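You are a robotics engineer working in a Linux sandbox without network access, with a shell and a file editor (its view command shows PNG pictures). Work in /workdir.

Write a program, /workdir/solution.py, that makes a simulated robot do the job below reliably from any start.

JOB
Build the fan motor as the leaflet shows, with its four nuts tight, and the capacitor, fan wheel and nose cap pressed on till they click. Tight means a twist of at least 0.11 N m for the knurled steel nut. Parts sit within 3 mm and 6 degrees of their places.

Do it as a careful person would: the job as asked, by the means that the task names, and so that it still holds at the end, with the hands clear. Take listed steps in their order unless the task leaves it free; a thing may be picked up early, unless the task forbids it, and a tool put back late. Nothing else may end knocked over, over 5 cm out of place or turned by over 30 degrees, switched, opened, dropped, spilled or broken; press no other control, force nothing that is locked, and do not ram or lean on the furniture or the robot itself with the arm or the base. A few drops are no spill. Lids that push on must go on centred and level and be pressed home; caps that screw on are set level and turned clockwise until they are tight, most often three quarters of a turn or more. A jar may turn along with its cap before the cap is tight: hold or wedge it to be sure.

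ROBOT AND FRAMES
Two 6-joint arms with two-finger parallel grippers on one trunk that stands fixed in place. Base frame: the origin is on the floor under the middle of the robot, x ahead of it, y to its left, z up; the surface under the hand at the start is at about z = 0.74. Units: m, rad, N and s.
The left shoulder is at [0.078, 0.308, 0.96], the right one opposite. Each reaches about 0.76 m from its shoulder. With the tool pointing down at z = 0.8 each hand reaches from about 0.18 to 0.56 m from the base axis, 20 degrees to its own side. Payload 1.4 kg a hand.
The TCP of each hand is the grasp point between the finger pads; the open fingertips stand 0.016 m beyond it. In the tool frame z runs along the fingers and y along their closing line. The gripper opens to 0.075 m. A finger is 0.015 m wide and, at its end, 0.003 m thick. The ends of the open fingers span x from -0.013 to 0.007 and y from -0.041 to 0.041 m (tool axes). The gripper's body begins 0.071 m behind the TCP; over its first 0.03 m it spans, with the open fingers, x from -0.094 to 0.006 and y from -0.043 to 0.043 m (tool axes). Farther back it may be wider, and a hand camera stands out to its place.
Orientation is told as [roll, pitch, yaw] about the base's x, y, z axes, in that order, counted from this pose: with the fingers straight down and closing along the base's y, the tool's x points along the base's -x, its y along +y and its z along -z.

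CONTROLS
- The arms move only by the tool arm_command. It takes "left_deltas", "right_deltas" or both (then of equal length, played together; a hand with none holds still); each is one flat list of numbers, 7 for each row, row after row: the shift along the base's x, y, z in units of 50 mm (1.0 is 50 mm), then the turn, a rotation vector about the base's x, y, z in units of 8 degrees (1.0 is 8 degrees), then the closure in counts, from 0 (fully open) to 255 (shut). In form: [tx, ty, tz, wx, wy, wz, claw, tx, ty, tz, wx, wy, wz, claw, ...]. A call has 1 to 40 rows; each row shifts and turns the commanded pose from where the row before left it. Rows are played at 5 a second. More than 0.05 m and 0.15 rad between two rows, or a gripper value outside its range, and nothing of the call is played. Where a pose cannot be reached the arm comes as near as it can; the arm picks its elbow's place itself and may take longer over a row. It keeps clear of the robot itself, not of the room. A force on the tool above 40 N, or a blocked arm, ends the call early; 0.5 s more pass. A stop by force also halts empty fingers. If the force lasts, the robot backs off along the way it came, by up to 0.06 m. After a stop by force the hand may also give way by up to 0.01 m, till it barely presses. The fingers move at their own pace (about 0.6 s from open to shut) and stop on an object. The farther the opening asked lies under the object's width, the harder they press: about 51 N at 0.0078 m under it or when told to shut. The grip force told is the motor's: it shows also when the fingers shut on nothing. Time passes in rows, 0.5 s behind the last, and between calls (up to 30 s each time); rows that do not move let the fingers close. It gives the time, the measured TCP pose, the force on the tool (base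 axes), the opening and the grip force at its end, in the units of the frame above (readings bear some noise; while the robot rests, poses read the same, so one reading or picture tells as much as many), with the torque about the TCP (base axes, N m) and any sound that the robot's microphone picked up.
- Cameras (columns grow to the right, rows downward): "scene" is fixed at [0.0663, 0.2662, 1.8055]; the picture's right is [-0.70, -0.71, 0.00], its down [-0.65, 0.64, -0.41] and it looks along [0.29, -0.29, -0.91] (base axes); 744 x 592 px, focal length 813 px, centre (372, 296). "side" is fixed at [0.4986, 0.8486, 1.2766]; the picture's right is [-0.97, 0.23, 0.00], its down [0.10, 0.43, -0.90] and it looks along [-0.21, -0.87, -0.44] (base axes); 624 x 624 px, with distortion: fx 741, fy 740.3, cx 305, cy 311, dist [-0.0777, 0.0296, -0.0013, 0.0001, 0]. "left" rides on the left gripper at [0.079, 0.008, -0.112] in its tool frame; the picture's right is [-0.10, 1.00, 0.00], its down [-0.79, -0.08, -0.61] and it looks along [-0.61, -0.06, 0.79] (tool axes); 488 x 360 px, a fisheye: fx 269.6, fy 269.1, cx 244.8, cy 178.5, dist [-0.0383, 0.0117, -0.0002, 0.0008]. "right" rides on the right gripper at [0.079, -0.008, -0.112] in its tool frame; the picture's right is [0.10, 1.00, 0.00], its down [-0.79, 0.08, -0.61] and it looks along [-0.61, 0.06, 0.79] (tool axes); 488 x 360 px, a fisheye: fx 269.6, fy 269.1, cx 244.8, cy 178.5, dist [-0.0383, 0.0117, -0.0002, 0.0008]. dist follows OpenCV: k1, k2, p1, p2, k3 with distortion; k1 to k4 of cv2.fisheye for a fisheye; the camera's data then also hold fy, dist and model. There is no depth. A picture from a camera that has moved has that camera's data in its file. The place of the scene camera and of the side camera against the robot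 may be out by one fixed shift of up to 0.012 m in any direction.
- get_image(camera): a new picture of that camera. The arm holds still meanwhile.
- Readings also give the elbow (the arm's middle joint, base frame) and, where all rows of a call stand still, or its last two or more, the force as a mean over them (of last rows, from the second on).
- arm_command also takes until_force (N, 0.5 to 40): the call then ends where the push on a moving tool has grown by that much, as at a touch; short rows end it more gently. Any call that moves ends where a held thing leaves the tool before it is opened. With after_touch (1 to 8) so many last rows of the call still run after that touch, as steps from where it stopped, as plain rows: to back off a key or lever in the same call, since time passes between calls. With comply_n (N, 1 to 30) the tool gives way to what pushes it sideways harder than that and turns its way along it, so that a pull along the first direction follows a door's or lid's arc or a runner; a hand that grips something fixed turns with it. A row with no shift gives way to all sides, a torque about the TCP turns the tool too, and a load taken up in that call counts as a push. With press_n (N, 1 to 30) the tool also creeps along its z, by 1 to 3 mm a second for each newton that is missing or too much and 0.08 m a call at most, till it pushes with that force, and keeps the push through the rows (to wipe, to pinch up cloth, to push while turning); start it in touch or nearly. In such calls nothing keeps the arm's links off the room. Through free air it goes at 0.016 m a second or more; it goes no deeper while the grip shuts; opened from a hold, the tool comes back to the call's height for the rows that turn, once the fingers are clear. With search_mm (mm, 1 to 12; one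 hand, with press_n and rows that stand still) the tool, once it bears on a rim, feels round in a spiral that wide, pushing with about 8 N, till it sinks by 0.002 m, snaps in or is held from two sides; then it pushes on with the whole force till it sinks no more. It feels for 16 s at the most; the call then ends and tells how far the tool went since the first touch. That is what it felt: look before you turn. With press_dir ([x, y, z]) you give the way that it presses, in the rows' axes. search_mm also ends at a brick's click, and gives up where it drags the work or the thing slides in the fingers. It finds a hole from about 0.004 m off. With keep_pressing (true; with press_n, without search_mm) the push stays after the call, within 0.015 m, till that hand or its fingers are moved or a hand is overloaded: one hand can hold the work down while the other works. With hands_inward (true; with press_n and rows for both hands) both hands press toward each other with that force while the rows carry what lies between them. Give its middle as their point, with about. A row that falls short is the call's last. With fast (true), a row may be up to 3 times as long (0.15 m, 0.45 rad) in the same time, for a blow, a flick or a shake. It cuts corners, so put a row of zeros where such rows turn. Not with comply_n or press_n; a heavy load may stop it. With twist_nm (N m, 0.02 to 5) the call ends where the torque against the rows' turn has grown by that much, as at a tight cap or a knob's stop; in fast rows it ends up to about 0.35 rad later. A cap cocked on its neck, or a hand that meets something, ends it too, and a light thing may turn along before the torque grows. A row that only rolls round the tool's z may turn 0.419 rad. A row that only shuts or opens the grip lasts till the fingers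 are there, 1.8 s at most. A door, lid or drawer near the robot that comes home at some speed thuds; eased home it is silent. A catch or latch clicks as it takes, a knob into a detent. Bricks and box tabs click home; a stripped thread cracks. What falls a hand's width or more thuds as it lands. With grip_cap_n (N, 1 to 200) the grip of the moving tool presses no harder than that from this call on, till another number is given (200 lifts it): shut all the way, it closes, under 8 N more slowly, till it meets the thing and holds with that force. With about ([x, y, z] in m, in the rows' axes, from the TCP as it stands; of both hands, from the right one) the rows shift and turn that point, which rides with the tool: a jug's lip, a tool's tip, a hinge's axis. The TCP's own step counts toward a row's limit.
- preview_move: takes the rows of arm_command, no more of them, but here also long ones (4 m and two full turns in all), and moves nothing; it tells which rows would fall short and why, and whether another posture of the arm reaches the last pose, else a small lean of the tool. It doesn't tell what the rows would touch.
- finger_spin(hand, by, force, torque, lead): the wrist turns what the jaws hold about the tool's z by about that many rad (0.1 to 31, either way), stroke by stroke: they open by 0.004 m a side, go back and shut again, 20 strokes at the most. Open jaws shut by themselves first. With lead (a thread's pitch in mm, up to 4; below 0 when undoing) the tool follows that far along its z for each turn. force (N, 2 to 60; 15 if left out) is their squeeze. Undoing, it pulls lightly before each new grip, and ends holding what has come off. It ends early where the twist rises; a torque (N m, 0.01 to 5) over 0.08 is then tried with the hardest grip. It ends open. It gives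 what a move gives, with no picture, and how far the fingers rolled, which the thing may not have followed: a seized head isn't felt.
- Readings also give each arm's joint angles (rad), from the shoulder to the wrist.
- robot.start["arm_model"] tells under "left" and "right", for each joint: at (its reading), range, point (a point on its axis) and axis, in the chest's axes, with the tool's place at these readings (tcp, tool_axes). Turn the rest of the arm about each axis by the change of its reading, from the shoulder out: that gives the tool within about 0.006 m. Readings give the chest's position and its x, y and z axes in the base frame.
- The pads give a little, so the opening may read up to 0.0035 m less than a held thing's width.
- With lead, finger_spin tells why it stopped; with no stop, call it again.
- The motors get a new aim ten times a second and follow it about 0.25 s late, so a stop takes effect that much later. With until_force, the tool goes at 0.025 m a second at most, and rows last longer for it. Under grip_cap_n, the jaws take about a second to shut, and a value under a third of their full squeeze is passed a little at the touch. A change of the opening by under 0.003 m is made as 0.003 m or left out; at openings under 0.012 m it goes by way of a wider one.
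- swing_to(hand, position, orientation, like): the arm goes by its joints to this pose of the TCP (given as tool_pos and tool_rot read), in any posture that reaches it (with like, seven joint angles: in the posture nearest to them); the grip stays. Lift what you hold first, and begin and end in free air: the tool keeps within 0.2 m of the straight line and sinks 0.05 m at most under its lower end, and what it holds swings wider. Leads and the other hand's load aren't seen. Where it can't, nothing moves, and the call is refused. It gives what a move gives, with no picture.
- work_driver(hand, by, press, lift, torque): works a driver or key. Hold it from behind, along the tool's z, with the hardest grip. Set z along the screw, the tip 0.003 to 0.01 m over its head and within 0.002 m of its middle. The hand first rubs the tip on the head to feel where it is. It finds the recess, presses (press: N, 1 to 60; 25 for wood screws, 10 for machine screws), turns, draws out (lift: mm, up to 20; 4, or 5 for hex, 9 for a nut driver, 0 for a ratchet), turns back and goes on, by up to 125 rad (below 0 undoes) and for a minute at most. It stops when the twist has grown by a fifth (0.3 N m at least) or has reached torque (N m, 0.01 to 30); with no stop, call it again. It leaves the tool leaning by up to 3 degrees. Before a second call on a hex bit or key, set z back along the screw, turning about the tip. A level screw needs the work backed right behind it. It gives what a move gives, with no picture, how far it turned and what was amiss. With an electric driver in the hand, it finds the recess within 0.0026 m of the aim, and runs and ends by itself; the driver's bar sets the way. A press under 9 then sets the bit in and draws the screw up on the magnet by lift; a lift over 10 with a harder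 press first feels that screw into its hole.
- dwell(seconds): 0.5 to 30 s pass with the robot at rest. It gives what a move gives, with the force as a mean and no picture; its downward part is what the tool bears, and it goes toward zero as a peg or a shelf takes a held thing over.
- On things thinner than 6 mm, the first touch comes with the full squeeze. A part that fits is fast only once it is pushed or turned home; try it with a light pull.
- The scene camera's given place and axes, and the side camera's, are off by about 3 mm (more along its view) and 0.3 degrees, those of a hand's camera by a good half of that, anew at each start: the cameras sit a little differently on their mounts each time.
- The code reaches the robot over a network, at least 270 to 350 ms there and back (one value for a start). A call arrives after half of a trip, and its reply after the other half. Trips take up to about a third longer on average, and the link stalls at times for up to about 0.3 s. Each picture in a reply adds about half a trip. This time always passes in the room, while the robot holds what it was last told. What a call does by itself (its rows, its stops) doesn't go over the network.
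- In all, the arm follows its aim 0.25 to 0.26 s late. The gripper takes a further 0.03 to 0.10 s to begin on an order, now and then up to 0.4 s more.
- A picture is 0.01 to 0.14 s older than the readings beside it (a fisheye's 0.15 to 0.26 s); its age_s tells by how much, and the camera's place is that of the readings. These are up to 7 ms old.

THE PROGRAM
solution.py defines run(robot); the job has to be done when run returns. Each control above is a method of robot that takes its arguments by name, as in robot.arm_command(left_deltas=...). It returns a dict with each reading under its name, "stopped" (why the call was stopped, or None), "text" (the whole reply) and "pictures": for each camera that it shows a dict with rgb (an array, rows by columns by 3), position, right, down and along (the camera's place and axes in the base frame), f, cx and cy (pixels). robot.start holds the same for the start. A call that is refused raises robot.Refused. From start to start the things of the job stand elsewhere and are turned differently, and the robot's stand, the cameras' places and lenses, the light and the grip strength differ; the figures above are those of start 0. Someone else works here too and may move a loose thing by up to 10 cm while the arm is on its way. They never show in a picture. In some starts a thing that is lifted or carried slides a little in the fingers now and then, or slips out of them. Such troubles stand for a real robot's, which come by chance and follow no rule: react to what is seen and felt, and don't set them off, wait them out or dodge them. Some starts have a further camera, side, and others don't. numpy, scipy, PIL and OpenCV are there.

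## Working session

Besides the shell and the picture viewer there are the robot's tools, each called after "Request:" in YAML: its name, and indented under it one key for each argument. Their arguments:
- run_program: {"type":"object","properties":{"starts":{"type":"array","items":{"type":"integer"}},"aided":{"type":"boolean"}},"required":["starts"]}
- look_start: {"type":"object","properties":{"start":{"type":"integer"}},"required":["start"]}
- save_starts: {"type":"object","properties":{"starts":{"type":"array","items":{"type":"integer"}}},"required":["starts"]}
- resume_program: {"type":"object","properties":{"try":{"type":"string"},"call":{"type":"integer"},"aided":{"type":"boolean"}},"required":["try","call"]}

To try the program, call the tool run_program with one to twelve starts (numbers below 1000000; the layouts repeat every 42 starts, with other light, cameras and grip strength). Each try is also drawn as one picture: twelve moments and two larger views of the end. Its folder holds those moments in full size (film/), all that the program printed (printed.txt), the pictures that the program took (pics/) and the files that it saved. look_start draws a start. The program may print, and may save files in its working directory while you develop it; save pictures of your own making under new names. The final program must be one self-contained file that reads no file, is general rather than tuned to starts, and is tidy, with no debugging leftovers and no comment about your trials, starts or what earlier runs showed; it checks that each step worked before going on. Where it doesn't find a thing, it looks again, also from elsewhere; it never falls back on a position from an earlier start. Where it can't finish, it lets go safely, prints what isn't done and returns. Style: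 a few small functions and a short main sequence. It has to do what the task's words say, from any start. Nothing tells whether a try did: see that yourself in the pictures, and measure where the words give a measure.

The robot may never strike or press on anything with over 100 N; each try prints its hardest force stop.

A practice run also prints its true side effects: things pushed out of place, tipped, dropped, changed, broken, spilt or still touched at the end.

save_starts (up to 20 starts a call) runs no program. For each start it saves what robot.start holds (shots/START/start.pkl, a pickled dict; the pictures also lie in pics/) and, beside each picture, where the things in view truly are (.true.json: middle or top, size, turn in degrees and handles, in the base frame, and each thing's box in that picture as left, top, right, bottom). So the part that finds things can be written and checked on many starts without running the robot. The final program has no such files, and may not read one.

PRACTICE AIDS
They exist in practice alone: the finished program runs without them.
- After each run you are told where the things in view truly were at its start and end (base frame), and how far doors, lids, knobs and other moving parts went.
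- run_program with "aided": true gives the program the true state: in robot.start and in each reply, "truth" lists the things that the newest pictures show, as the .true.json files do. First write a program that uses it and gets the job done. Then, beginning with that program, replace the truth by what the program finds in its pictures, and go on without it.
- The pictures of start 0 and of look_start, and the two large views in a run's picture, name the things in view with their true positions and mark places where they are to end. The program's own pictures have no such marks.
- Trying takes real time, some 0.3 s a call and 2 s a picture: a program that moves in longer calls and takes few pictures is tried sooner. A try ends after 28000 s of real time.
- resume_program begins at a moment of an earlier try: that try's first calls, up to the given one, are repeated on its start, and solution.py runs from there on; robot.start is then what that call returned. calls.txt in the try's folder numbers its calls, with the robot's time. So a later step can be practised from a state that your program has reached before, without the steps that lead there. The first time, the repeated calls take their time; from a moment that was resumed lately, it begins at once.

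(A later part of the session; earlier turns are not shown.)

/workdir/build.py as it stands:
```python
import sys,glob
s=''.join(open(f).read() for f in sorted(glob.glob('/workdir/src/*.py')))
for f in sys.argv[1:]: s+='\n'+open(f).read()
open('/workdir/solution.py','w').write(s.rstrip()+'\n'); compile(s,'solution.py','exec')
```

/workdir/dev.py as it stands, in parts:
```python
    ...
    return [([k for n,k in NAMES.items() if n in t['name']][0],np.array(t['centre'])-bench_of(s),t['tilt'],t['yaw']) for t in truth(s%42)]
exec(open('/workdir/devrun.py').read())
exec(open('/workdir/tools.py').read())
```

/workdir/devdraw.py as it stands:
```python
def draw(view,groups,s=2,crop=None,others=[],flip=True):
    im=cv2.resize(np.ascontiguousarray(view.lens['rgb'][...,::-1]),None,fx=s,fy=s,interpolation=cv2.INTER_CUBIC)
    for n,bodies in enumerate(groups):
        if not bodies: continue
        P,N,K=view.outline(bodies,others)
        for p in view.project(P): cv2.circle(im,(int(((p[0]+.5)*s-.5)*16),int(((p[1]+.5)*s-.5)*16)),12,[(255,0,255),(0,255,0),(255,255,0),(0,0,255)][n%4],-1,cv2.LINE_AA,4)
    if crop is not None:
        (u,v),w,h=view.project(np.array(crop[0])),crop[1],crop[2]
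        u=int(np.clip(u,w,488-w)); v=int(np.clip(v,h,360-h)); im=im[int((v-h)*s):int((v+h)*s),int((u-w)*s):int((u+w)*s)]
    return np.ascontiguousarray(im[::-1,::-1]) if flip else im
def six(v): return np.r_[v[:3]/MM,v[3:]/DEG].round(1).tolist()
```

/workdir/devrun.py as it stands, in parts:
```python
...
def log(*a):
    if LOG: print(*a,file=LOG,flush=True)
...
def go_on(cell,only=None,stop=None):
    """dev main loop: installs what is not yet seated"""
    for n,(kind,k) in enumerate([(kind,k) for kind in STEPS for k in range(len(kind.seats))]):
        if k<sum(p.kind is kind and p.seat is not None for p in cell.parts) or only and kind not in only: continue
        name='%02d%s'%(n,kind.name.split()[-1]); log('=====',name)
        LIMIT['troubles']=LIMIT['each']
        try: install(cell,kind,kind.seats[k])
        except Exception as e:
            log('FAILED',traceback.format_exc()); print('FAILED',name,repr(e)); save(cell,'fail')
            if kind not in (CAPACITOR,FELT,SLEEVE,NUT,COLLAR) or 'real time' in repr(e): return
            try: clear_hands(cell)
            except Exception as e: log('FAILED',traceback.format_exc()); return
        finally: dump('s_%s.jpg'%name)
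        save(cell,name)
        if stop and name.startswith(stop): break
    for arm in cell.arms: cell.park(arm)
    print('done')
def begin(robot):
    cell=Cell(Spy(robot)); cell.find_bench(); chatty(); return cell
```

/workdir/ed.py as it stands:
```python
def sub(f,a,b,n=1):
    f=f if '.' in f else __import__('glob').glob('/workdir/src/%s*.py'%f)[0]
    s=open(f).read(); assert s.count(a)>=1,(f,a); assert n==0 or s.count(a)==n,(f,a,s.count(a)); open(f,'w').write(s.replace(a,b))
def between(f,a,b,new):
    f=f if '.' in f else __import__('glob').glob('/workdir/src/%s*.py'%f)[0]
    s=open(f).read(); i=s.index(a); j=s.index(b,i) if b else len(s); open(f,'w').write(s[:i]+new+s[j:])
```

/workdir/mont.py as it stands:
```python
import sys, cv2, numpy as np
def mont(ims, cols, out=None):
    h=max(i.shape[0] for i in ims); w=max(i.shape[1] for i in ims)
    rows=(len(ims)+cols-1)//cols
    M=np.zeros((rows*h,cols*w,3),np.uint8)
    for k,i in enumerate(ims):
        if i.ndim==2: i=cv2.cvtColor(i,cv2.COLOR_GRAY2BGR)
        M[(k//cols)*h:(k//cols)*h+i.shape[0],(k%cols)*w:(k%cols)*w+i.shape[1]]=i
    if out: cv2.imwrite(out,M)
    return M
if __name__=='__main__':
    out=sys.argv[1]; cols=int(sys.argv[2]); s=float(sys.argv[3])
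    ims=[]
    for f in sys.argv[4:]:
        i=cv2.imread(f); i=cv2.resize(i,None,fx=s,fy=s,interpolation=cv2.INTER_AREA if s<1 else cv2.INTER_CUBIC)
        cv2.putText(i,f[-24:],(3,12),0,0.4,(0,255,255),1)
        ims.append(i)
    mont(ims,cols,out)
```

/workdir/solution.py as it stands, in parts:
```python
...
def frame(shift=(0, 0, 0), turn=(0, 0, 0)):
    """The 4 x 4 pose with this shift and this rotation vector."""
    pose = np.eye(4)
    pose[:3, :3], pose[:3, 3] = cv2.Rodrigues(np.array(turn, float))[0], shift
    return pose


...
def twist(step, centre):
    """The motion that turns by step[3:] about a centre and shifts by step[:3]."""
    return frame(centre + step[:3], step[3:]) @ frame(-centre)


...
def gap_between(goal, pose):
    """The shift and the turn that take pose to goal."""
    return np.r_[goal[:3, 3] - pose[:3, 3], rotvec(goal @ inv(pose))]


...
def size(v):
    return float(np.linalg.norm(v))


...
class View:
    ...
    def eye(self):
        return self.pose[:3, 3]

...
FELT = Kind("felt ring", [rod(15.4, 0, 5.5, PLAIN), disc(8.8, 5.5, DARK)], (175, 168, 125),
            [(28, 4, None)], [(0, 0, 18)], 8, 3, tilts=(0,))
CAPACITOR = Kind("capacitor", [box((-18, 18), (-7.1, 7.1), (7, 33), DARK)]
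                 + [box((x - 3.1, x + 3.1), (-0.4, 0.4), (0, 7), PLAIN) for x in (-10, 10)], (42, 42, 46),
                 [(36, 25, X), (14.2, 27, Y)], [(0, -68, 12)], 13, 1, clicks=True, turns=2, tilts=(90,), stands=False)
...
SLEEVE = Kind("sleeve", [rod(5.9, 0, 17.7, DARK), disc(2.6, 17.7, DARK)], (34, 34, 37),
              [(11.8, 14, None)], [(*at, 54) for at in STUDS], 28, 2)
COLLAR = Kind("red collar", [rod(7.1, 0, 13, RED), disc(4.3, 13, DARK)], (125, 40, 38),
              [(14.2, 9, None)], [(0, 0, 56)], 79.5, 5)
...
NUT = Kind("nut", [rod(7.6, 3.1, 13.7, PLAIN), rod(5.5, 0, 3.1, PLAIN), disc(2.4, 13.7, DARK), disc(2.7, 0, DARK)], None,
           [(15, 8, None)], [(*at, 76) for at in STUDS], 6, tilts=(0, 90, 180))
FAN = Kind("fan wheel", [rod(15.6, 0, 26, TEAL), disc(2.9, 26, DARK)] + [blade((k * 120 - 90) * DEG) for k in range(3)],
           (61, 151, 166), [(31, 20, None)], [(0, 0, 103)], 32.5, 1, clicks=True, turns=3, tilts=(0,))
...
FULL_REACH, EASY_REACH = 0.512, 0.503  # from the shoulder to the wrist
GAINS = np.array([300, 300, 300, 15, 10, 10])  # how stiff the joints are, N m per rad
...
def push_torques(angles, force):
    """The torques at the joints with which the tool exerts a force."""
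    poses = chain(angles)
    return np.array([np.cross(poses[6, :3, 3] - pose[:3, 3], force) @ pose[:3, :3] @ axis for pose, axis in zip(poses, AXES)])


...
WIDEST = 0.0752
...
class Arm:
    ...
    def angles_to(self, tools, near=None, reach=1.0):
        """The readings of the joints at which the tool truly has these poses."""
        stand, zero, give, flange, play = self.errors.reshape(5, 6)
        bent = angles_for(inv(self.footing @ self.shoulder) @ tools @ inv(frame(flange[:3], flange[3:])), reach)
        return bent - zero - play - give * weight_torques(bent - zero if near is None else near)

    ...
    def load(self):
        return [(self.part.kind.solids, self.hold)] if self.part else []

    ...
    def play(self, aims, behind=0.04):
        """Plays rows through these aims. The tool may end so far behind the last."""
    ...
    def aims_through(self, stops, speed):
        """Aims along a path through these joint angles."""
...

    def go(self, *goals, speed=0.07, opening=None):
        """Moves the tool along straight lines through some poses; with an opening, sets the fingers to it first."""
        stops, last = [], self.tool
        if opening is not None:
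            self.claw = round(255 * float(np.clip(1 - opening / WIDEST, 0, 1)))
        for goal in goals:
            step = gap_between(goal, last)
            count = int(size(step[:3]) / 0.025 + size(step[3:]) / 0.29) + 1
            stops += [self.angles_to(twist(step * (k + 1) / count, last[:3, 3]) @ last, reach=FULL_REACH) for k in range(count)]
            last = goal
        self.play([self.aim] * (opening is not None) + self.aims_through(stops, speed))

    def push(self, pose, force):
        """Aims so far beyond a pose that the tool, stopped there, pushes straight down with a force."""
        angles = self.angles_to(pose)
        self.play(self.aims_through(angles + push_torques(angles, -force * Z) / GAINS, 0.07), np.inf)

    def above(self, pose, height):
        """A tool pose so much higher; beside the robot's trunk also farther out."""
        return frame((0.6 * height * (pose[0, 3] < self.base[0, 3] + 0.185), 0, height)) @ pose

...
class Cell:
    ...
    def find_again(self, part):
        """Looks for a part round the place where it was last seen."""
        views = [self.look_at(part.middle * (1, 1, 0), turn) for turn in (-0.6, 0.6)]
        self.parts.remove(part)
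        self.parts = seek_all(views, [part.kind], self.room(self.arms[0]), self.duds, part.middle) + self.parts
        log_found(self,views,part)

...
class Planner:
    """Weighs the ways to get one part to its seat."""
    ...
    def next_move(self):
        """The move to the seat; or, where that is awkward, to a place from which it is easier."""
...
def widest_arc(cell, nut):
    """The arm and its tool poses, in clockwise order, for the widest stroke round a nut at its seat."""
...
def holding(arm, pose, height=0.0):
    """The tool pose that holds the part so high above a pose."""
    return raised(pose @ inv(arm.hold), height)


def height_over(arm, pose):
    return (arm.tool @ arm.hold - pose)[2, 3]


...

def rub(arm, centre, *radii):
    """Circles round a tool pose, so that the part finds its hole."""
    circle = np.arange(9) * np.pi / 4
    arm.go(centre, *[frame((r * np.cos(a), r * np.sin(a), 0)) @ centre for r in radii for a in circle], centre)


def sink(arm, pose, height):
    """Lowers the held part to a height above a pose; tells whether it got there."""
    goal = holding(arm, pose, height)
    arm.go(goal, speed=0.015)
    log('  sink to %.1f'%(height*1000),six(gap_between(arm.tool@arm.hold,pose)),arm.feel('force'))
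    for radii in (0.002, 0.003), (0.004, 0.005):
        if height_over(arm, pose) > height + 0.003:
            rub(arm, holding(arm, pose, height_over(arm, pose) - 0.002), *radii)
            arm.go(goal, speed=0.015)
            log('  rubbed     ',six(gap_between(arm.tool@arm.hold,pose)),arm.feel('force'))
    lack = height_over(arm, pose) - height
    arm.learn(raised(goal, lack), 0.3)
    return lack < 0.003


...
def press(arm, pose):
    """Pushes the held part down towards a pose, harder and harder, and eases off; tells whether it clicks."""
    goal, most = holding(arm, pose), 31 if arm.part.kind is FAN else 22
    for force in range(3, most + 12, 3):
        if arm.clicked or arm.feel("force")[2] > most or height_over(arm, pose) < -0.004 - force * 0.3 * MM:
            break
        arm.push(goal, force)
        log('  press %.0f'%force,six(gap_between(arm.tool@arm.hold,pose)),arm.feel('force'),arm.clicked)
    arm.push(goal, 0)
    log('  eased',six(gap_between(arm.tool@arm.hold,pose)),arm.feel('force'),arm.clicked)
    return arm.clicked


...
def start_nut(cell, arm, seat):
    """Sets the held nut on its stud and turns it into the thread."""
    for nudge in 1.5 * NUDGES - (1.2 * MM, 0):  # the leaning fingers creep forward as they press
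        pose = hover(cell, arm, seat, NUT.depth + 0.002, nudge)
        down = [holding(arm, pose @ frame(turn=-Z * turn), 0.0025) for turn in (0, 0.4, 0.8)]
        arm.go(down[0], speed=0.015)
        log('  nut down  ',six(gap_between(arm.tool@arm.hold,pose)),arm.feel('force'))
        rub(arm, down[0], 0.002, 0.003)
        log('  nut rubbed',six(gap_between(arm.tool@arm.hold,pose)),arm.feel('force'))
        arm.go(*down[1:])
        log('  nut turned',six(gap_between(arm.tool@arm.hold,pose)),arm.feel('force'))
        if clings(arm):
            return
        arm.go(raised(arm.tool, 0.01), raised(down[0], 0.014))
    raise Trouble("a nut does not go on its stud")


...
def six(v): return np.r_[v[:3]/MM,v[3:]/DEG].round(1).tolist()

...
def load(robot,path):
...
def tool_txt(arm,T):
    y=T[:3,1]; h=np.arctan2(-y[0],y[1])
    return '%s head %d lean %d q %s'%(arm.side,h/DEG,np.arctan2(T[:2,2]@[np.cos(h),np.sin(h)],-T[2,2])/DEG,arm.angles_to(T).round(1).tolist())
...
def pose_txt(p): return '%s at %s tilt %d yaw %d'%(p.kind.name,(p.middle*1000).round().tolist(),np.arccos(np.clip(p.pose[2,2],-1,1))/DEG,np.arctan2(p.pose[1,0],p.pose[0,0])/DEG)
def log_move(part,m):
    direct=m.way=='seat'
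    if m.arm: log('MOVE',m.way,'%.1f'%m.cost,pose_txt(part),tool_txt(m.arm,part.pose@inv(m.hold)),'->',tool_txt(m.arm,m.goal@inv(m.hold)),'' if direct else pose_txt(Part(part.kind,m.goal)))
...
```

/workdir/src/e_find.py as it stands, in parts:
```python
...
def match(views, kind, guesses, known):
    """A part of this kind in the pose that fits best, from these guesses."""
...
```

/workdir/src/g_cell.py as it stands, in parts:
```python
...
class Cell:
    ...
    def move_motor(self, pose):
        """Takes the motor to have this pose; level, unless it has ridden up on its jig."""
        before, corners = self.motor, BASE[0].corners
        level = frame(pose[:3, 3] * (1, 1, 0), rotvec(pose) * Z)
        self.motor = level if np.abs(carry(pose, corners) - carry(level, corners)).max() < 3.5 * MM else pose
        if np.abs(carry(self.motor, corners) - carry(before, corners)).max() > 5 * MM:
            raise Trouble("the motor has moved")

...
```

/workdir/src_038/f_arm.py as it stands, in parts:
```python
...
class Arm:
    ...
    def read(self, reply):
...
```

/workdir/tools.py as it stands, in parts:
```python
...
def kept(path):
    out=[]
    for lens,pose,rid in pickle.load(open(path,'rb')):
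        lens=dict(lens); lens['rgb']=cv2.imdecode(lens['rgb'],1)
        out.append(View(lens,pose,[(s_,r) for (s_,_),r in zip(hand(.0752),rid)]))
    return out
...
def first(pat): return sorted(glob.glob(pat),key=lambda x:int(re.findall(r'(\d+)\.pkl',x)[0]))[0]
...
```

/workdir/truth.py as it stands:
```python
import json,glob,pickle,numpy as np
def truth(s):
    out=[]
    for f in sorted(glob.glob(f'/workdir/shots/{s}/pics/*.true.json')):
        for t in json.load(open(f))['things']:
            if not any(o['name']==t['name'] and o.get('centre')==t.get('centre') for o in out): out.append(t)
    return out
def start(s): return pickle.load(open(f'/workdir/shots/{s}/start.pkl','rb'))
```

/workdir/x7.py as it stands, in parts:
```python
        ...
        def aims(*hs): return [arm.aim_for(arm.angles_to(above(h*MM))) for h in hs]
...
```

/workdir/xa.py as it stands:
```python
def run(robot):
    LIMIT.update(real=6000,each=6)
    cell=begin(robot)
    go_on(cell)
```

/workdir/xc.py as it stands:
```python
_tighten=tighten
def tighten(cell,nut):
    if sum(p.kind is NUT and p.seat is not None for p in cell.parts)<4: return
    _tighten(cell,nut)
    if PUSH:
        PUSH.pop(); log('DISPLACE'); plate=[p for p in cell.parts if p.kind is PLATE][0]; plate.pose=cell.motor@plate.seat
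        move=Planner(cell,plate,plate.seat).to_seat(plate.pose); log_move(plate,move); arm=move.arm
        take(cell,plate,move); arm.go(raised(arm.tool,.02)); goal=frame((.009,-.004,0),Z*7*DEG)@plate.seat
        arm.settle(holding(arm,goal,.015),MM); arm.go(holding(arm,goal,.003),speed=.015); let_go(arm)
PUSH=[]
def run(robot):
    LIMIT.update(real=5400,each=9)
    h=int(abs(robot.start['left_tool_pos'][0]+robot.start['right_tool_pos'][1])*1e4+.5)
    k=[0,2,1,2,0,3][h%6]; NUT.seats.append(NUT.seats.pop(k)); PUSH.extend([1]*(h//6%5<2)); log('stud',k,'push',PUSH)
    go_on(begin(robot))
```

```bash
cd /workdir && for s in 120 115 99; do echo "## $s"; sed -n '/===== 15/,/===== 16/p' runs/038_start$s/log.txt | grep -E "^(MOVE|  press|  eased|  hover|  sink|  rubbed|  HEARD)" | tail -26 | cut -c1-130; done; echo; sed -n '/===== 00/,/===== 01/p' runs/037_start71/log.txt | grep -E "^(MOVE|  press|  eased|  hover|  sink|  rubbed|  watch)" | cut -c1-150 | head -60
```

```text
## 120
  rubbed      [5.8, 1.5, 27.6, 0.6, -1.5, -0.1] [7.3 1.6 6.5]
  hover [-1.  0.] [0.5, -0.0, 35.2, 0.0, -0.0, 0.1]
  sink to 27.5 [0.0, 0.1, 28.4, 0.1, -0.2, 0.1] [7.9 3.  3.3]
  sink to 22.4 [-0.1, -0.1, 27.4, 0.2, -0.6, 0.2] [5.5 3.  8. ]
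  rubbed      [4.6, 1.8, 27.8, 0.4, -1.2, -0.1] [8.4 2.6 6.9]
  rubbed      [5.2, 1.6, 22.8, 0.3, -1.0, 0.0] [8.1 3.1 0.6]
  sink to 16.8 [5.1, 1.2, 18.6, 0.4, -1.2, -0.0] [6.3 2.3 1.1]
  sink to 11.8 [4.6, 1.8, 15.4, 0.3, -1.0, 0.0] [2.6 1.3 1.3]
  rubbed      [4.6, 1.9, 12.9, 0.3, -1.1, 0.0] [8.9 3.  2.2]
  sink to 6.8 [4.6, 1.5, 8.9, 0.3, -1.1, 0.0] [8.  3.2 1.8]
  sink to 1.8 [4.5, 1.1, 5.5, 0.4, -1.1, -0.1] [-1.4 -0.7 -0.6]
  rubbed      [4.2, 0.8, 3.2, 0.3, -0.7, -0.1] [7.9 3.9 0.5]
  sink to 1.0 [4.1, 0.8, 3.7, 0.2, -0.9, -0.1] [-6.8 -3.9 -1.9]
  press 3 [3.3, 1.1, 2.1, 0.2, -0.6, 0.0] [-1.1  0.6  0.6] False
  press 6 [2.4, 0.8, -1.2, 0.1, -0.4, -0.0] [-3.9 -2.1  1.6] False
  press 9 [2.4, 0.6, -3.0, -0.1, -0.2, -0.1] [6.5 2.1 4.9] False
  press 12 [1.6, 0.6, -4.7, -0.0, -0.3, 0.0] [-2.9 -2.9  4.1] False
  press 15 [1.4, 0.7, -4.9, -0.2, 0.1, 0.0] [7.  1.2 9.6] False
  press 18 [1.0, 0.4, -6.0, -0.2, 0.1, 0.1] [ 6.8  1.5 14.2] False
  press 21 [0.9, 0.0, -6.9, -0.3, 0.3, -0.0] [-2.  -0.1 14.8] False
  press 24 [0.7, -0.0, -7.4, -0.4, 0.5, -0.1] [-1. -1. 18.] False
  press 27 [-1.1, -0.6, -9.1, -0.4, 0.6, 0.0] [ 4.   2.4 20.4] False
  press 30 [-1.7, -0.7, -9.8, -0.5, 0.7, 0.0] [ 2.2  0.6 21.2] False
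  HEARD snap call 917
  press 33 [-1.2, -1.2, -11.4, -0.6, 0.9, 0.0] [-1.6 -0.4 22.2] True
  eased [4.3, 0.9, 0.5, 0.2, -0.8, -0.1] [-0.9 -0.6 -6.6] True
## 115
MOVE seat 2.6 fan wheel at [2.0, -370.0, 10.0] tilt 5 yaw 51 right head -53 lean 20 q [-0.4, 0.9, -0.2, 0.5, -0.1, 0.5] -> right h
  hover [0. 0.] [0.4, 0.3, 36.2, 0.1, -0.3, -0.2]
  sink to 27.5 [0.9, 0.3, 28.8, 0.1, -0.4, 0.2] [-8.5 -4.  -1.8]
  sink to 22.5 [2.8, 1.2, 28.2, 0.3, -0.9, 0.2] [5.9 2.5 8.3]
  rubbed      [3.3, 1.3, 22.3, 0.3, -0.5, 0.2] [ 7.4  2.  -0.4]
  sink to 16.3 [3.3, 1.2, 16.7, 0.2, -0.6, 0.1] [7.1 2.9 1.4]
  sink to 10.7 [3.1, 1.0, 13.5, 0.3, -0.7, 0.1] [2.7 0.9 0.4]
  sink to 5.7 [3.0, 1.0, 7.7, 0.3, -0.8, 0.1] [3.9 2.3 1.3]
  sink to 1.0 [2.8, 1.8, 4.1, 0.2, -0.5, 0.2] [-6.2 -3.3 -2.4]
  rubbed      [3.0, 1.1, 2.5, 0.1, -0.6, 0.1] [7.4 3.4 1. ]
  press 3 [2.2, 1.1, 1.1, 0.1, -0.3, 0.1] [-5.1 -1.8 -0.7] False
  press 6 [2.3, 0.9, -1.6, 0.0, -0.4, 0.0] [9.5 2.9 3.2] False
  press 9 [1.5, 0.4, -2.8, 0.1, -0.2, 0.1] [1.4 0.4 1.4] False
  press 12 [0.8, -0.0, -3.9, -0.1, 0.1, 0.0] [4.6 1.8 8.3] False
  press 15 [-0.4, 0.6, -4.8, -0.2, 0.2, 0.2] [ 0.  -0.2  8.3] False
  press 18 [-0.7, 0.1, -5.7, -0.2, 0.3, 0.1] [ 3.8  2.  14.4] False
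  press 21 [-1.2, -0.1, -6.6, -0.1, 0.4, 0.1] [ 4.2  1.7 17.2] False
  press 24 [-2.6, -0.6, -8.5, -0.4, 0.8, 0.1] [ 3.5  1.3 18.9] False
  HEARD snap call 794
  press 27 [-3.4, -0.5, -10.4, -0.6, 1.3, 0.1] [ 0.5 -0.2 18.5] True
  eased [2.7, 1.0, 0.4, 0.1, -0.5, 0.0] [-2.7 -0.2 -4.5] True
## 99
  hover [1. 0.] [-0.7, -1.0, 36.9, -0.1, 0.4, 0.0]
  sink to 30.1 [0.5, 0.8, 34.4, 0.2, -0.2, 0.1] [-4.3 -2.3  7.6]
  rubbed      [0.7, 0.1, 35.1, -0.2, -0.6, 0.0] [ 4.2  1.5 10.7]
  rubbed      [3.2, 1.4, 35.4, 0.3, -1.0, 0.1] [3.7 0.3 8.4]
  hover [0. 0.] [-0.8, -0.5, 38.1, -0.3, 0.1, 0.0]
  sink to 30.9 [0.6, 0.1, 35.1, 0.1, -0.5, 0.0] [5.1 0.7 8.9]
  rubbed      [2.1, 1.7, 35.4, 0.6, -0.4, 0.0] [4.5 0.8 9.3]
  rubbed      [2.1, 0.2, 32.6, 0.3, -0.4, 0.1] [6.6 2.5 3.4]
  sink to 25.9 [2.2, 1.0, 31.4, 0.5, -0.7, 0.1] [4.9 2.2 9.3]
  rubbed      [3.7, 2.3, 31.5, 0.8, -1.0, 0.0] [5.4 1.1 9. ]
  rubbed      [-1.4, 1.0, 25.7, 0.3, 0.2, 0.1] [6.6 1.4 0.8]
  sink to 19.7 [-0.7, 1.2, 20.7, 0.4, 0.0, 0.1] [4.1 1.3 0.6]
  sink to 14.7 [0.0, 1.0, 17.6, 0.5, -0.0, 0.1] [0.1 0.3 0.4]
  sink to 9.7 [-0.0, 0.2, 12.4, 0.1, -0.1, 0.1] [-0.6 -0.6  1.1]
  sink to 4.7 [-0.3, 0.7, 7.1, 0.1, -0.0, 0.1] [0.3 0.1 1.3]
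  sink to 1.0 [-0.3, -0.2, 2.7, 0.0, -0.1, -0.0] [3.4 1.5 2.3]
  press 3 [-0.5, -0.5, 1.1, -0.1, 0.2, -0.3] [ 0.4 -0.1  2.8] False
  press 6 [-0.9, -0.5, 0.0, -0.2, 0.3, -0.2] [-2.8 -2.4  8.3] False
  press 9 [-1.2, -0.7, -0.5, -0.4, 0.2, -0.2] [ 3.2  0.7 12.2] False
  press 12 [-1.0, -1.9, -1.4, -0.3, 0.4, -0.4] [ 2.1  0.5 15. ] False
  press 15 [-2.4, -1.3, -2.4, -0.6, 0.7, -0.2] [-2.1 -1.3 15.5] False
  press 18 [-2.9, -2.4, -2.6, -0.7, 0.7, -0.3] [ 1.  -0.4 19.2] False
  press 21 [-4.2, -3.7, -4.5, -0.8, 1.0, -0.5] [ 0.  -0.6 20.1] False
  HEARD snap call 901
  press 24 [-4.4, -3.9, -5.7, -1.0, 1.4, -0.4] [-2.   0.3 20.7] True
  eased [0.0, -0.4, 0.5, -0.1, 0.3, -0.3] [1.  0.2 1.4] True

MOVE seat 12.8 bronze bush at [103.0, -5.0, 10.0] tilt 0 yaw 0 left head -29 lean 40 q [-0.5, 1.2, -0.8, 0.3, 0.0, -0.0] -> left head -60 lean 39 q [-
  watch firm 0.57 n 41 [0.0, -0.0, -0.0, 0.0, 0.1, 0.0] slid 0.61 [0.2, -0.1, -0.2, 0.8, 1.4, 0.6]
  watch firm 0.56 n 42 [-0.0, -0.0, -0.0, 0.0, 0.0, 0.0] slid 0.58 [0.1, -0.2, -0.1, 0.1, 0.1, 0.2]
  watch firm 0.60 n 32 [-0.1, -0.1, -0.0, -0.0, 0.0, 0.0] slid 0.62 [-0.1, -0.2, -0.1, 0.1, 0.1, 0.2]
  watch firm 0.63 n 27 [-0.1, -0.0, -0.1, 0.0, 0.0, -0.0] slid 0.64 [-0.1, -0.1, -0.2, 0.1, 0.1, -0.1]
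  hover [0. 0.] [0.0, -0.4, 10.7, -0.1, -0.1, -0.2]
  sink to 2.0 [1.5, -1.8, 7.1, -0.4, -0.3, -0.2] [-6.6  3.4  5.2]
  rubbed      [5.3, -3.3, 6.9, -0.8, -0.9, -0.2] [-0.2  0.4  4.4]
  rubbed      [5.5, -3.9, 7.1, -0.9, -0.9, -0.2] [-5.6  2.6  3.9]
  watch firm 0.55 n 42 [0.1, 0.0, 0.0, 0.0, -0.0, -0.0] slid 0.58 [0.2, -0.1, 0.0, 0.1, 0.0, -0.3]
  watch firm 0.69 n 32 [-0.1, -0.0, -0.0, 0.0, 0.0, -0.0] slid 0.68 [0.0, -0.1, -0.1, 0.0, 0.0, -0.1]
  hover [-1.  0.] [0.8, 0.3, 10.4, -0.1, -0.1, 0.2]
  sink to 2.0 [2.1, -2.7, 6.8, -0.8, -0.6, -0.0] [-2.7  2.   5.8]
  rubbed      [4.9, -4.6, 6.9, -1.1, -1.3, -0.1] [ 3.8 -2.7  5.3]
  rubbed      [6.4, -4.0, 7.2, -1.1, -1.5, -0.1] [ 2.2 -1.3  4. ]
  watch firm 0.66 n 39 [-0.1, -0.1, 0.0, -0.0, -0.0, -0.0] slid 0.61 [0.0, -0.1, 0.0, -0.2, -0.1, -0.1]
  watch firm 0.75 n 36 [-0.0, -0.0, -0.1, -0.0, -0.0, -0.0] slid 0.76 [0.0, -0.1, -0.1, -0.1, -0.1, -0.1]
  hover [1. 0.] [-0.7, -0.3, 9.6, -0.1, -0.2, -0.1]
  sink to 2.0 [3.6, -2.4, 6.7, -0.7, -1.2, -0.1] [-0.4  0.3  6.4]
  rubbed      [5.7, -4.5, 7.0, -0.9, -1.4, -0.0] [ 4.  -2.8  5.7]
  rubbed      [5.7, -3.9, 6.8, -0.8, -1.3, -0.0] [-0.1  0.1  4. ]
  watch firm 0.64 n 38 [-0.0, -0.0, 0.0, 0.0, -0.0, -0.0] slid 0.64 [0.0, -0.1, 0.0, 0.2, 0.1, -0.2]
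  watch firm 0.70 n 36 [-0.0, -0.0, -0.1, 0.0, -0.0, -0.0] slid 0.71 [-0.0, -0.1, -0.1, -0.1, -0.1, -0.3]
  hover [0. 0.] [-0.1, 0.6, 9.2, 0.0, -0.0, 0.3]
  sink to 2.0 [3.3, -2.6, 6.5, -0.7, -0.7, -0.2] [-6.7  3.2  6.5]
  rubbed      [3.7, -3.1, 6.6, -0.9, -1.0, -0.2] [-3.8  2.7  6.4]
  rubbed      [6.2, -4.3, 7.1, -1.3, -1.7, -0.4] [ 4.5 -2.4  4.5]
  watch firm 0.66 n 44 [0.1, 0.0, 0.0, 0.0, -0.0, -0.0] slid 0.66 [0.1, -0.1, -0.0, -0.2, -0.2, -0.3]
  watch firm 0.73 n 36 [-0.0, -0.0, -0.0, -0.0, -0.0, -0.0] slid 0.74 [-0.0, -0.1, -0.0, -0.1, -0.1, -0.1]
  hover [0.  0.8] [-0.2, 0.1, 10.6, -0.1, 0.0, -0.1]
  sink to 2.0 [1.5, -1.1, 6.7, -0.5, -0.3, -0.3] [-0.3  1.4  4.9]
  rubbed      [3.7, -3.2, 6.9, -0.8, -0.8, -0.2] [ 3.5 -1.4  5.7]
  rubbed      [6.2, -4.7, 7.6, -0.9, -1.5, -0.0] [ 5.6 -3.1  3.2]
  watch firm 0.70 n 39 [-0.0, -0.0, 0.0, 0.0, 0.0, -0.0] slid 0.69 [0.0, -0.1, -0.0, -0.1, -0.1, -0.2]
  watch firm 0.71 n 36 [-0.0, -0.0, -0.0, 0.0, -0.0, -0.0] slid 0.71 [0.0, -0.1, -0.1, 0.1, 0.0, -0.2]
  hover [ 0.  -0.8] [-0.0, 0.7, 9.8, 0.2, -0.0, 0.2]
  sink to 2.0 [-0.9, 0.6, 6.2, 0.1, 0.2, 0.2] [-2.5  2.5 10.4]
  rubbed      [-0.9, 0.9, 5.8, -0.1, 0.4, 0.2] [ 0.4  2.4 10.5]
  rubbed      [-0.4, 1.7, 0.3, 0.4, 0.4, 0.4] [ 4.7 -1.9  2.2]
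  watch firm 0.64 n 23 [-0.1, -0.0, -0.1, -0.0, -0.0, 0.0] slid 0.64 [-0.1, -0.0, -0.2, -1.1, -0.7, 0.3]
```

```bash
cd /workdir && cat > t94.py <<'E'
import glob,re,collections,numpy as np
S=collections.defaultdict(lambda:np.zeros(4,int))
for f in sorted(glob.glob('runs/03[78]_*/log.txt')):
    k=None; seq=[]
    txt=open(f).read().split('DISPLACE')[0]
    for l in txt.split('\n'):
        if l.startswith('====='): k=re.sub(r'\d','',l.split()[1])
        m=re.match(r'  sink to (-?[\d.]+) \[([^]]*)\]',l)
        if m: h=float(m[1]); seq.append([k,h,[eval(m[2])]])
        m=re.match(r'  rubbed +\[([^]]*)\]',l)
        if m: seq[-1][2].append(eval(m[1]))
    for k,h,v in seq:
        if v[0][2]>h+3 and not (k in('capacitor','wheel','cap') and v[0][2]<8):
            ok=v[-1][2]<h+3; S[k]+=[1,ok and len(v)==2,ok and len(v)==3,not ok]
            if not ok: print(f[5:-8],k,h,[x[:3] for x in v])
for k,v in S.items(): print(k,'caught, 1st rub, 2nd rub, failed',v)
E
python3 t94.py
```

```text
037_start63 collar 43.1 [(3.2, -2.6, 47.6), (4.4, -3.0, 47.8), (5.4, -3.1, 48.1)]
037_start69 wheel 7.9 [(-4.3, -3.7, 11.1), (-1.7, -2.0, 11.4), (-1.2, -2.7, 11.7)]
037_start69 wheel 5.7 [(-3.5, -3.5, 9.7), (-2.0, -1.7, 10.2), (-0.0, -1.3, 9.7)]
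037_start69 wheel 5.2 [(-3.8, -3.2, 9.1), (-3.7, -3.2, 9.1)]
037_start71 bush 2.0 [(1.5, -1.8, 7.1), (5.3, -3.3, 6.9), (5.5, -3.9, 7.1)]
037_start71 bush 2.0 [(2.1, -2.7, 6.8), (4.9, -4.6, 6.9), (6.4, -4.0, 7.2)]
037_start71 bush 2.0 [(3.6, -2.4, 6.7), (5.7, -4.5, 7.0), (5.7, -3.9, 6.8)]
037_start71 bush 2.0 [(3.3, -2.6, 6.5), (3.7, -3.1, 6.6), (6.2, -4.3, 7.1)]
037_start71 bush 2.0 [(1.5, -1.1, 6.7), (3.7, -3.2, 6.9), (6.2, -4.7, 7.6)]
038_start103 rotor 23.1 [(0.1, -1.0, 27.8), (5.1, -3.2, 29.2), (3.3, -3.3, 28.6)]
038_start115 sleeve 23.0 [(-0.2, 2.7, 27.8), (3.9, 2.5, 27.9), (5.2, 1.1, 27.7)]
038_start115 sleeve 23.0 [(1.2, 0.5, 26.3), (1.9, 1.3, 27.6), (5.1, 0.9, 27.8)]
038_start120 sleeve 23.0 [(1.8, -1.5, 27.2), (3.8, -2.1, 27.4), (5.7, -4.2, 27.1)]
038_start120 wheel 22.5 [(1.9, 0.6, 27.6), (5.1, 1.2, 27.6), (5.8, 1.5, 27.6)]
038_start99 sleeve 18.0 [(1.2, -0.2, 25.0), (1.4, 0.4, 25.0), (1.3, 1.1, 25.2)]
038_start99 sleeve 20.7 [(0.8, 0.6, 26.1), (1.2, 0.4, 25.8), (1.5, 0.7, 25.9)]
core caught, 1st rub, 2nd rub, failed [9 9 0 0]
rotor caught, 1st rub, 2nd rub, failed [11 10  0  1]
collar caught, 1st rub, 2nd rub, failed [14 13  0  1]
sleeve caught, 1st rub, 2nd rub, failed [24 16  3  5]
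ring caught, 1st rub, 2nd rub, failed [1 1 0 0]
plate caught, 1st rub, 2nd rub, failed [9 9 0 0]
wheel caught, 1st rub, 2nd rub, failed [11  6  1  4]
capacitor caught, 1st rub, 2nd rub, failed [2 2 0 0]
bush caught, 1st rub, 2nd rub, failed [7 1 1 5]
```

```bash
cd /workdir && python3 - <<'E'
from ed import *
between('f_arm','    def go(self,','    def above(','''    def go(self, *goals, speed=0.07, opening=None, force=0):
        """Moves the tool along straight lines through some poses; with an opening, sets the fingers to it first.
        With a force, aims so far beyond the poses that the tool, borne up there, pushes straight down with it."""
        stops, last = [], self.tool
        if opening is not None:
            self.claw = round(255 * float(np.clip(1 - opening / WIDEST, 0, 1)))
        for goal in goals:
            step = gap_between(goal, last)
            count = int(size(step[:3]) / 0.025 + size(step[3:]) / 0.29) + 1
            stops += [self.angles_to(twist(step * (k + 1) / count, last[:3, 3]) @ last, reach=FULL_REACH) for k in range(count)]
            last = goal
        stops = [stop + push_torques(stop, -force * Z) / GAINS for stop in stops]
        self.play([self.aim] * (opening is not None) + self.aims_through(stops, speed), 0.04 + 0.005 * force)

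''')
sub('i_work','arm.push(goal, force)','arm.go(goal, force=force)')
sub('i_work','arm.push(goal, 0)','arm.go(goal)')
sub('i_work','''def rub(arm, centre, *radii):''','''def rub(arm, centre, radii, force=0):''')
sub('i_work','''for r in radii for a in circle], centre)''','''for r in radii for a in circle], centre, force=force)''')
sub('i_work','rub(arm, down[0], 0.002, 0.003)','rub(arm, down[0], (0.002, 0.003))')
sub('i_work','''    for radii in (0.002, 0.003), (0.004, 0.005):
''','''    for lift, radii, force in (-0.002, (0.002, 0.003), 0), (0.001, (0.003, 0.005), 3):
''')
sub('i_work','rub(arm, holding(arm, pose, height_over(arm, pose) - 0.002), *radii)','rub(arm, holding(arm, pose, height_over(arm, pose) + lift), radii, force)')
open('xa.py','w').write('''def run(robot):
    LIMIT.update(real=7200,each=8)
    cell=begin(robot)
    go_on(cell)
''')
sub('devrun.py',"if kind not in (CAPACITOR,FELT,SLEEVE,NUT,COLLAR) or 'real time' in repr(e): return","if kind not in (CAPACITOR,FELT) or 'real time' in repr(e): return")
import random
r=random.Random(20251225); S=[r.randrange(1000,999000) for _ in range(10)]+[42*r.randrange(30,20000)+30,42*r.randrange(30,20000)+40]
print(S,[s%42 for s in S])
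E
grep -n "\.push(\|motor_in_jig\|set_into_jig\|reseat" src/*.py; python3 build.py devdraw.py devrun.py xa.py && python3 -m pyflakes solution.py 2>&1 | head
```

```text
[943862, 79859, 853462, 8913, 645944, 20134, 522695, 451293, 698054, 807383, 719322, 729160] [38, 17, 22, 9, 26, 16, 5, 3, 14, 17, 30, 40]
python3.13: No module named pyflakes
```

```bash
cd /workdir && cat > lint.py <<'E'
import ast,sys,builtins,symtable
src=open(sys.argv[1] if len(sys.argv)>1 else 'solution.py').read(); T=ast.parse(src)
top=symtable.symtable(src,'s','exec'); defined={s.get_name() for s in top.get_symbols() if s.is_assigned() or s.is_imported() or s.is_namespace()}|set(dir(builtins))
def walk(t):
    for s in t.get_symbols():
        if s.is_global() and s.is_referenced() and s.get_name() not in defined: print('undefined',s.get_name(),'in',t.get_name())
        if t.get_type()=='function' and s.is_local() and not s.is_referenced() and not any(s.get_name() in [x.get_name() for x in c.get_symbols()] for c in t.get_children()) and s.get_name() not in('_','self','.0'): print('unused local',s.get_name(),'in',t.get_name())
    for c in t.get_children(): walk(c)
walk(top)
names=[n.id for n in ast.walk(T) if isinstance(n,ast.Name) and isinstance(n.ctx,ast.Load)]+[n.attr for n in ast.walk(T) if isinstance(n,ast.Attribute) and isinstance(n.ctx,ast.Load)]
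print('unused globals',[n for n in defined-set(dir(builtins)) if n not in names])
print('unused defs',[n.name for n in ast.walk(T) if isinstance(n,ast.FunctionDef) and n.name not in names and n.name!='__init__'])
stored={n.attr for n in ast.walk(T) if isinstance(n,ast.Attribute) and isinstance(n.ctx,ast.Store)}
print('unused attrs',[a for a in stored if a not in names])
E
python3 lint.py; cat > t95.py <<'E'
exec(open('dev.py').read())
log=print
cell=load(R,'runs/038_start114/ck_trouble131.pkl'); vs=kept('runs/038_start114/views_147.pkl')
for a in cell.arms: a.part=None
part=[p for p in cell.parts if p.kind is FELT][0]; part.bound=FELT.seats[0]; it=iter(vs); cell.look_at=lambda *a: next(it)
print(pose_txt(part)); cell.find_again(part); print([(pose_txt(p),p.seat is not None) for p in cell.parts if p.kind is FELT])
for t in ((.001,0,.001,.01,0,0),(.011,-.004,.0035,-.02,-.07,.14)):
    try: cell.move_motor(frame(t[:3],t[3:]))
    except Trouble as e: print(e)
    print(six(gap_between(cell.motor,np.eye(4))))
# planning on a perched motor
cell=load(R,'runs/038_start91/ck_trouble733.pkl'); print(six(gap_between(cell.motor,np.eye(4))))
for a in cell.arms: a.part=None
for nut in [p for p in cell.parts if p.kind is NUT]:
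    arm,arc=widest_arc(cell,nut); print(len(arc),tool_txt(arm,arc[0]))
fan=[p for p in cell.parts if p.kind is FAN][0]; fan.pose=fan.home; m=Planner(cell,fan,FAN.seats[0]).next_move(); log_move(fan,m)
arm=cell.arms[0]; arm.play=lambda aims,behind=0: print(len(aims),six(gap_between(aims[-1],arm.reading)),behind)
arm.go(arm.tool); arm.go(arm.tool,force=30); rub(arm,arm.tool,(.003,.005),3); arm.go(opening=0)
E
python3 t95.py
```

```text
unused local at in lathe
unused local angles in lathe
unused local motion in moved
unused local bodies in __init__
unused local others in __init__
unused local pixels in measure
unused local ys in slab
unused local side in finger
unused local sweep in finger
unused local opening in hand
unused local least in swept_hand
unused local most in swept_hand
unused local force in push_torques
unused local places in weight_torques
unused local views in over_seat
unused local known in over_seat
unused local stand in angles_to
unused local point in hand_poses
unused local leans in hand_poses
unused local but in built
unused local world in cross
unused local turn in survey
unused local pose in spun
unused local goals in best
unused local drops in watch
unused local circle in rub
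unused local N in draw
unused local K in draw
unused globals ['NAME', 'run', 'skew', 'sys', 'os']
unused defs ['skew', 'run', 'run', '__getattr__']
unused attrs ['old']
felt ring at [1.0, 0.0, 23.0] tilt 0 yaw -179
  in seat? felt ring 0.78 0.72 lift -1.8
[('felt ring at [0.0, 0.0, 19.0] tilt 0 yaw 0', True)]
[1.0, 0.0, 0.0, 0.0, 0.0, 0.0]
the motor has moved
[11.0, -4.0, 3.5, -1.1, -4.0, 8.0]
[11.3, -4.1, 3.5, -1.2, -4.5, 8.2]Traceback (most recent call last):
  File "/workdir/t95.py", line 15, in <module>
    arm,arc=widest_arc(cell,nut); print(len(arc),tool_txt(arm,arc[0]))
            ~~~~~~~~~~^^^^^^^^^^
  File "/workdir/src/h_plan.py", line 205, in widest_arc
    raise Trouble("no hand has room to turn a nut")
Trouble: no hand has room to turn a nut
```

```bash
cd /workdir && ls && wc -l src/*.py && cat t95.py && cat xa.py
```

```text
__pycache__
a.txt
b.txt
ba.py
ba0.pkl
ba0.py
ba1.pkl
ba_after.pkl
ba_before.pkl
ba_parts.pkl
build.py
cal0.py
calib.pkl
dev.py
devdraw.py
devrun.py
e1.py
e2.py
e3.py
e4.py
e5.py
e6.py
ed.py
edge0.py
exp1.py
exp2.py
geo0.py
lib0.py
lint.py
models.py
mont.py
nl.sh
o1.txt
o2.txt
old
pics
poses6.pkl
runs
shots
sm.sh
solution.py
src
src_032
src_035
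src_036
src_037
src_038
st1.py
start0
t1.py
t10.py
t11.py
t12.py
t13.py
t14.py
t15.py
t16.py
t17.py
t17a.txt
t17b.txt
t18.py
t19.py
t2.py
t20.py
t21.py
t22.py
t23.py
t24.py
t25.py
t26.py
t27.py
t28.py
t29.py
t3.py
t30.py
t31.py
t32.py
t33.py
t34.py
t35.py
t36.py
t4.py
t40.py
t41.py
t42.py
t43.py
t44.py
t45.py
t46.py
t47.py
t48.py
t49.py
t5.py
t50.py
t51.py
t52.py
t53.py
t54.py
t55.py
t56.py
t57.py
t6.py
t60.py
t61.py
t62.py
t63.py
t64.py
t65.py
t66.py
t67.py
t68.py
t69.py
t7.py
t70.py
t71.py
t72.py
t73.py
t74.py
t8.py
t80.py
t81.py
t82.py
t83.py
t84.py
t85.py
t86.py
t87.py
t88.py
t89.py
t9.py
t90.py
t91.py
t92.py
t93.py
t94.py
t95.py
tools.py
truth.py
v
x1.py
x2.py
x3.py
x4.py
x5.py
x6.py
x7.py
x_survey.py
xa.py
xb.py
xc.py
   80 src/a_head.py
   82 src/b_shape.py
  151 src/c_vision.py
  153 src/d_parts.py
   53 src/e_chain.py
  190 src/e_find.py
  176 src/f_arm.py
  224 src/g_cell.py
  208 src/h_plan.py
  406 src/i_work.py
 1723 total
exec(open('dev.py').read())
log=print
cell=load(R,'runs/038_start114/ck_trouble131.pkl'); vs=kept('runs/038_start114/views_147.pkl')
for a in cell.arms: a.part=None
part=[p for p in cell.parts if p.kind is FELT][0]; part.bound=FELT.seats[0]; it=iter(vs); cell.look_at=lambda *a: next(it)
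print(pose_txt(part)); cell.find_again(part); print([(pose_txt(p),p.seat is not None) for p in cell.parts if p.kind is FELT])
for t in ((.001,0,.001,.01,0,0),(.011,-.004,.0035,-.02,-.07,.14)):
    try: cell.move_motor(frame(t[:3],t[3:]))
    except Trouble as e: print(e)
    print(six(gap_between(cell.motor,np.eye(4))))
# planning on a perched motor
cell=load(R,'runs/038_start91/ck_trouble733.pkl'); print(six(gap_between(cell.motor,np.eye(4))))
for a in cell.arms: a.part=None
for nut in [p for p in cell.parts if p.kind is NUT]:
    arm,arc=widest_arc(cell,nut); print(len(arc),tool_txt(arm,arc[0]))
fan=[p for p in cell.parts if p.kind is FAN][0]; fan.pose=fan.home; m=Planner(cell,fan,FAN.seats[0]).next_move(); log_move(fan,m)
arm=cell.arms[0]; arm.play=lambda aims,behind=0: print(len(aims),six(gap_between(aims[-1],arm.reading)),behind)
arm.go(arm.tool); arm.go(arm.tool,force=30); rub(arm,arm.tool,(.003,.005),3); arm.go(opening=0)
def run(robot):
    LIMIT.update(real=7200,each=8)
    cell=begin(robot)
    go_on(cell)
```

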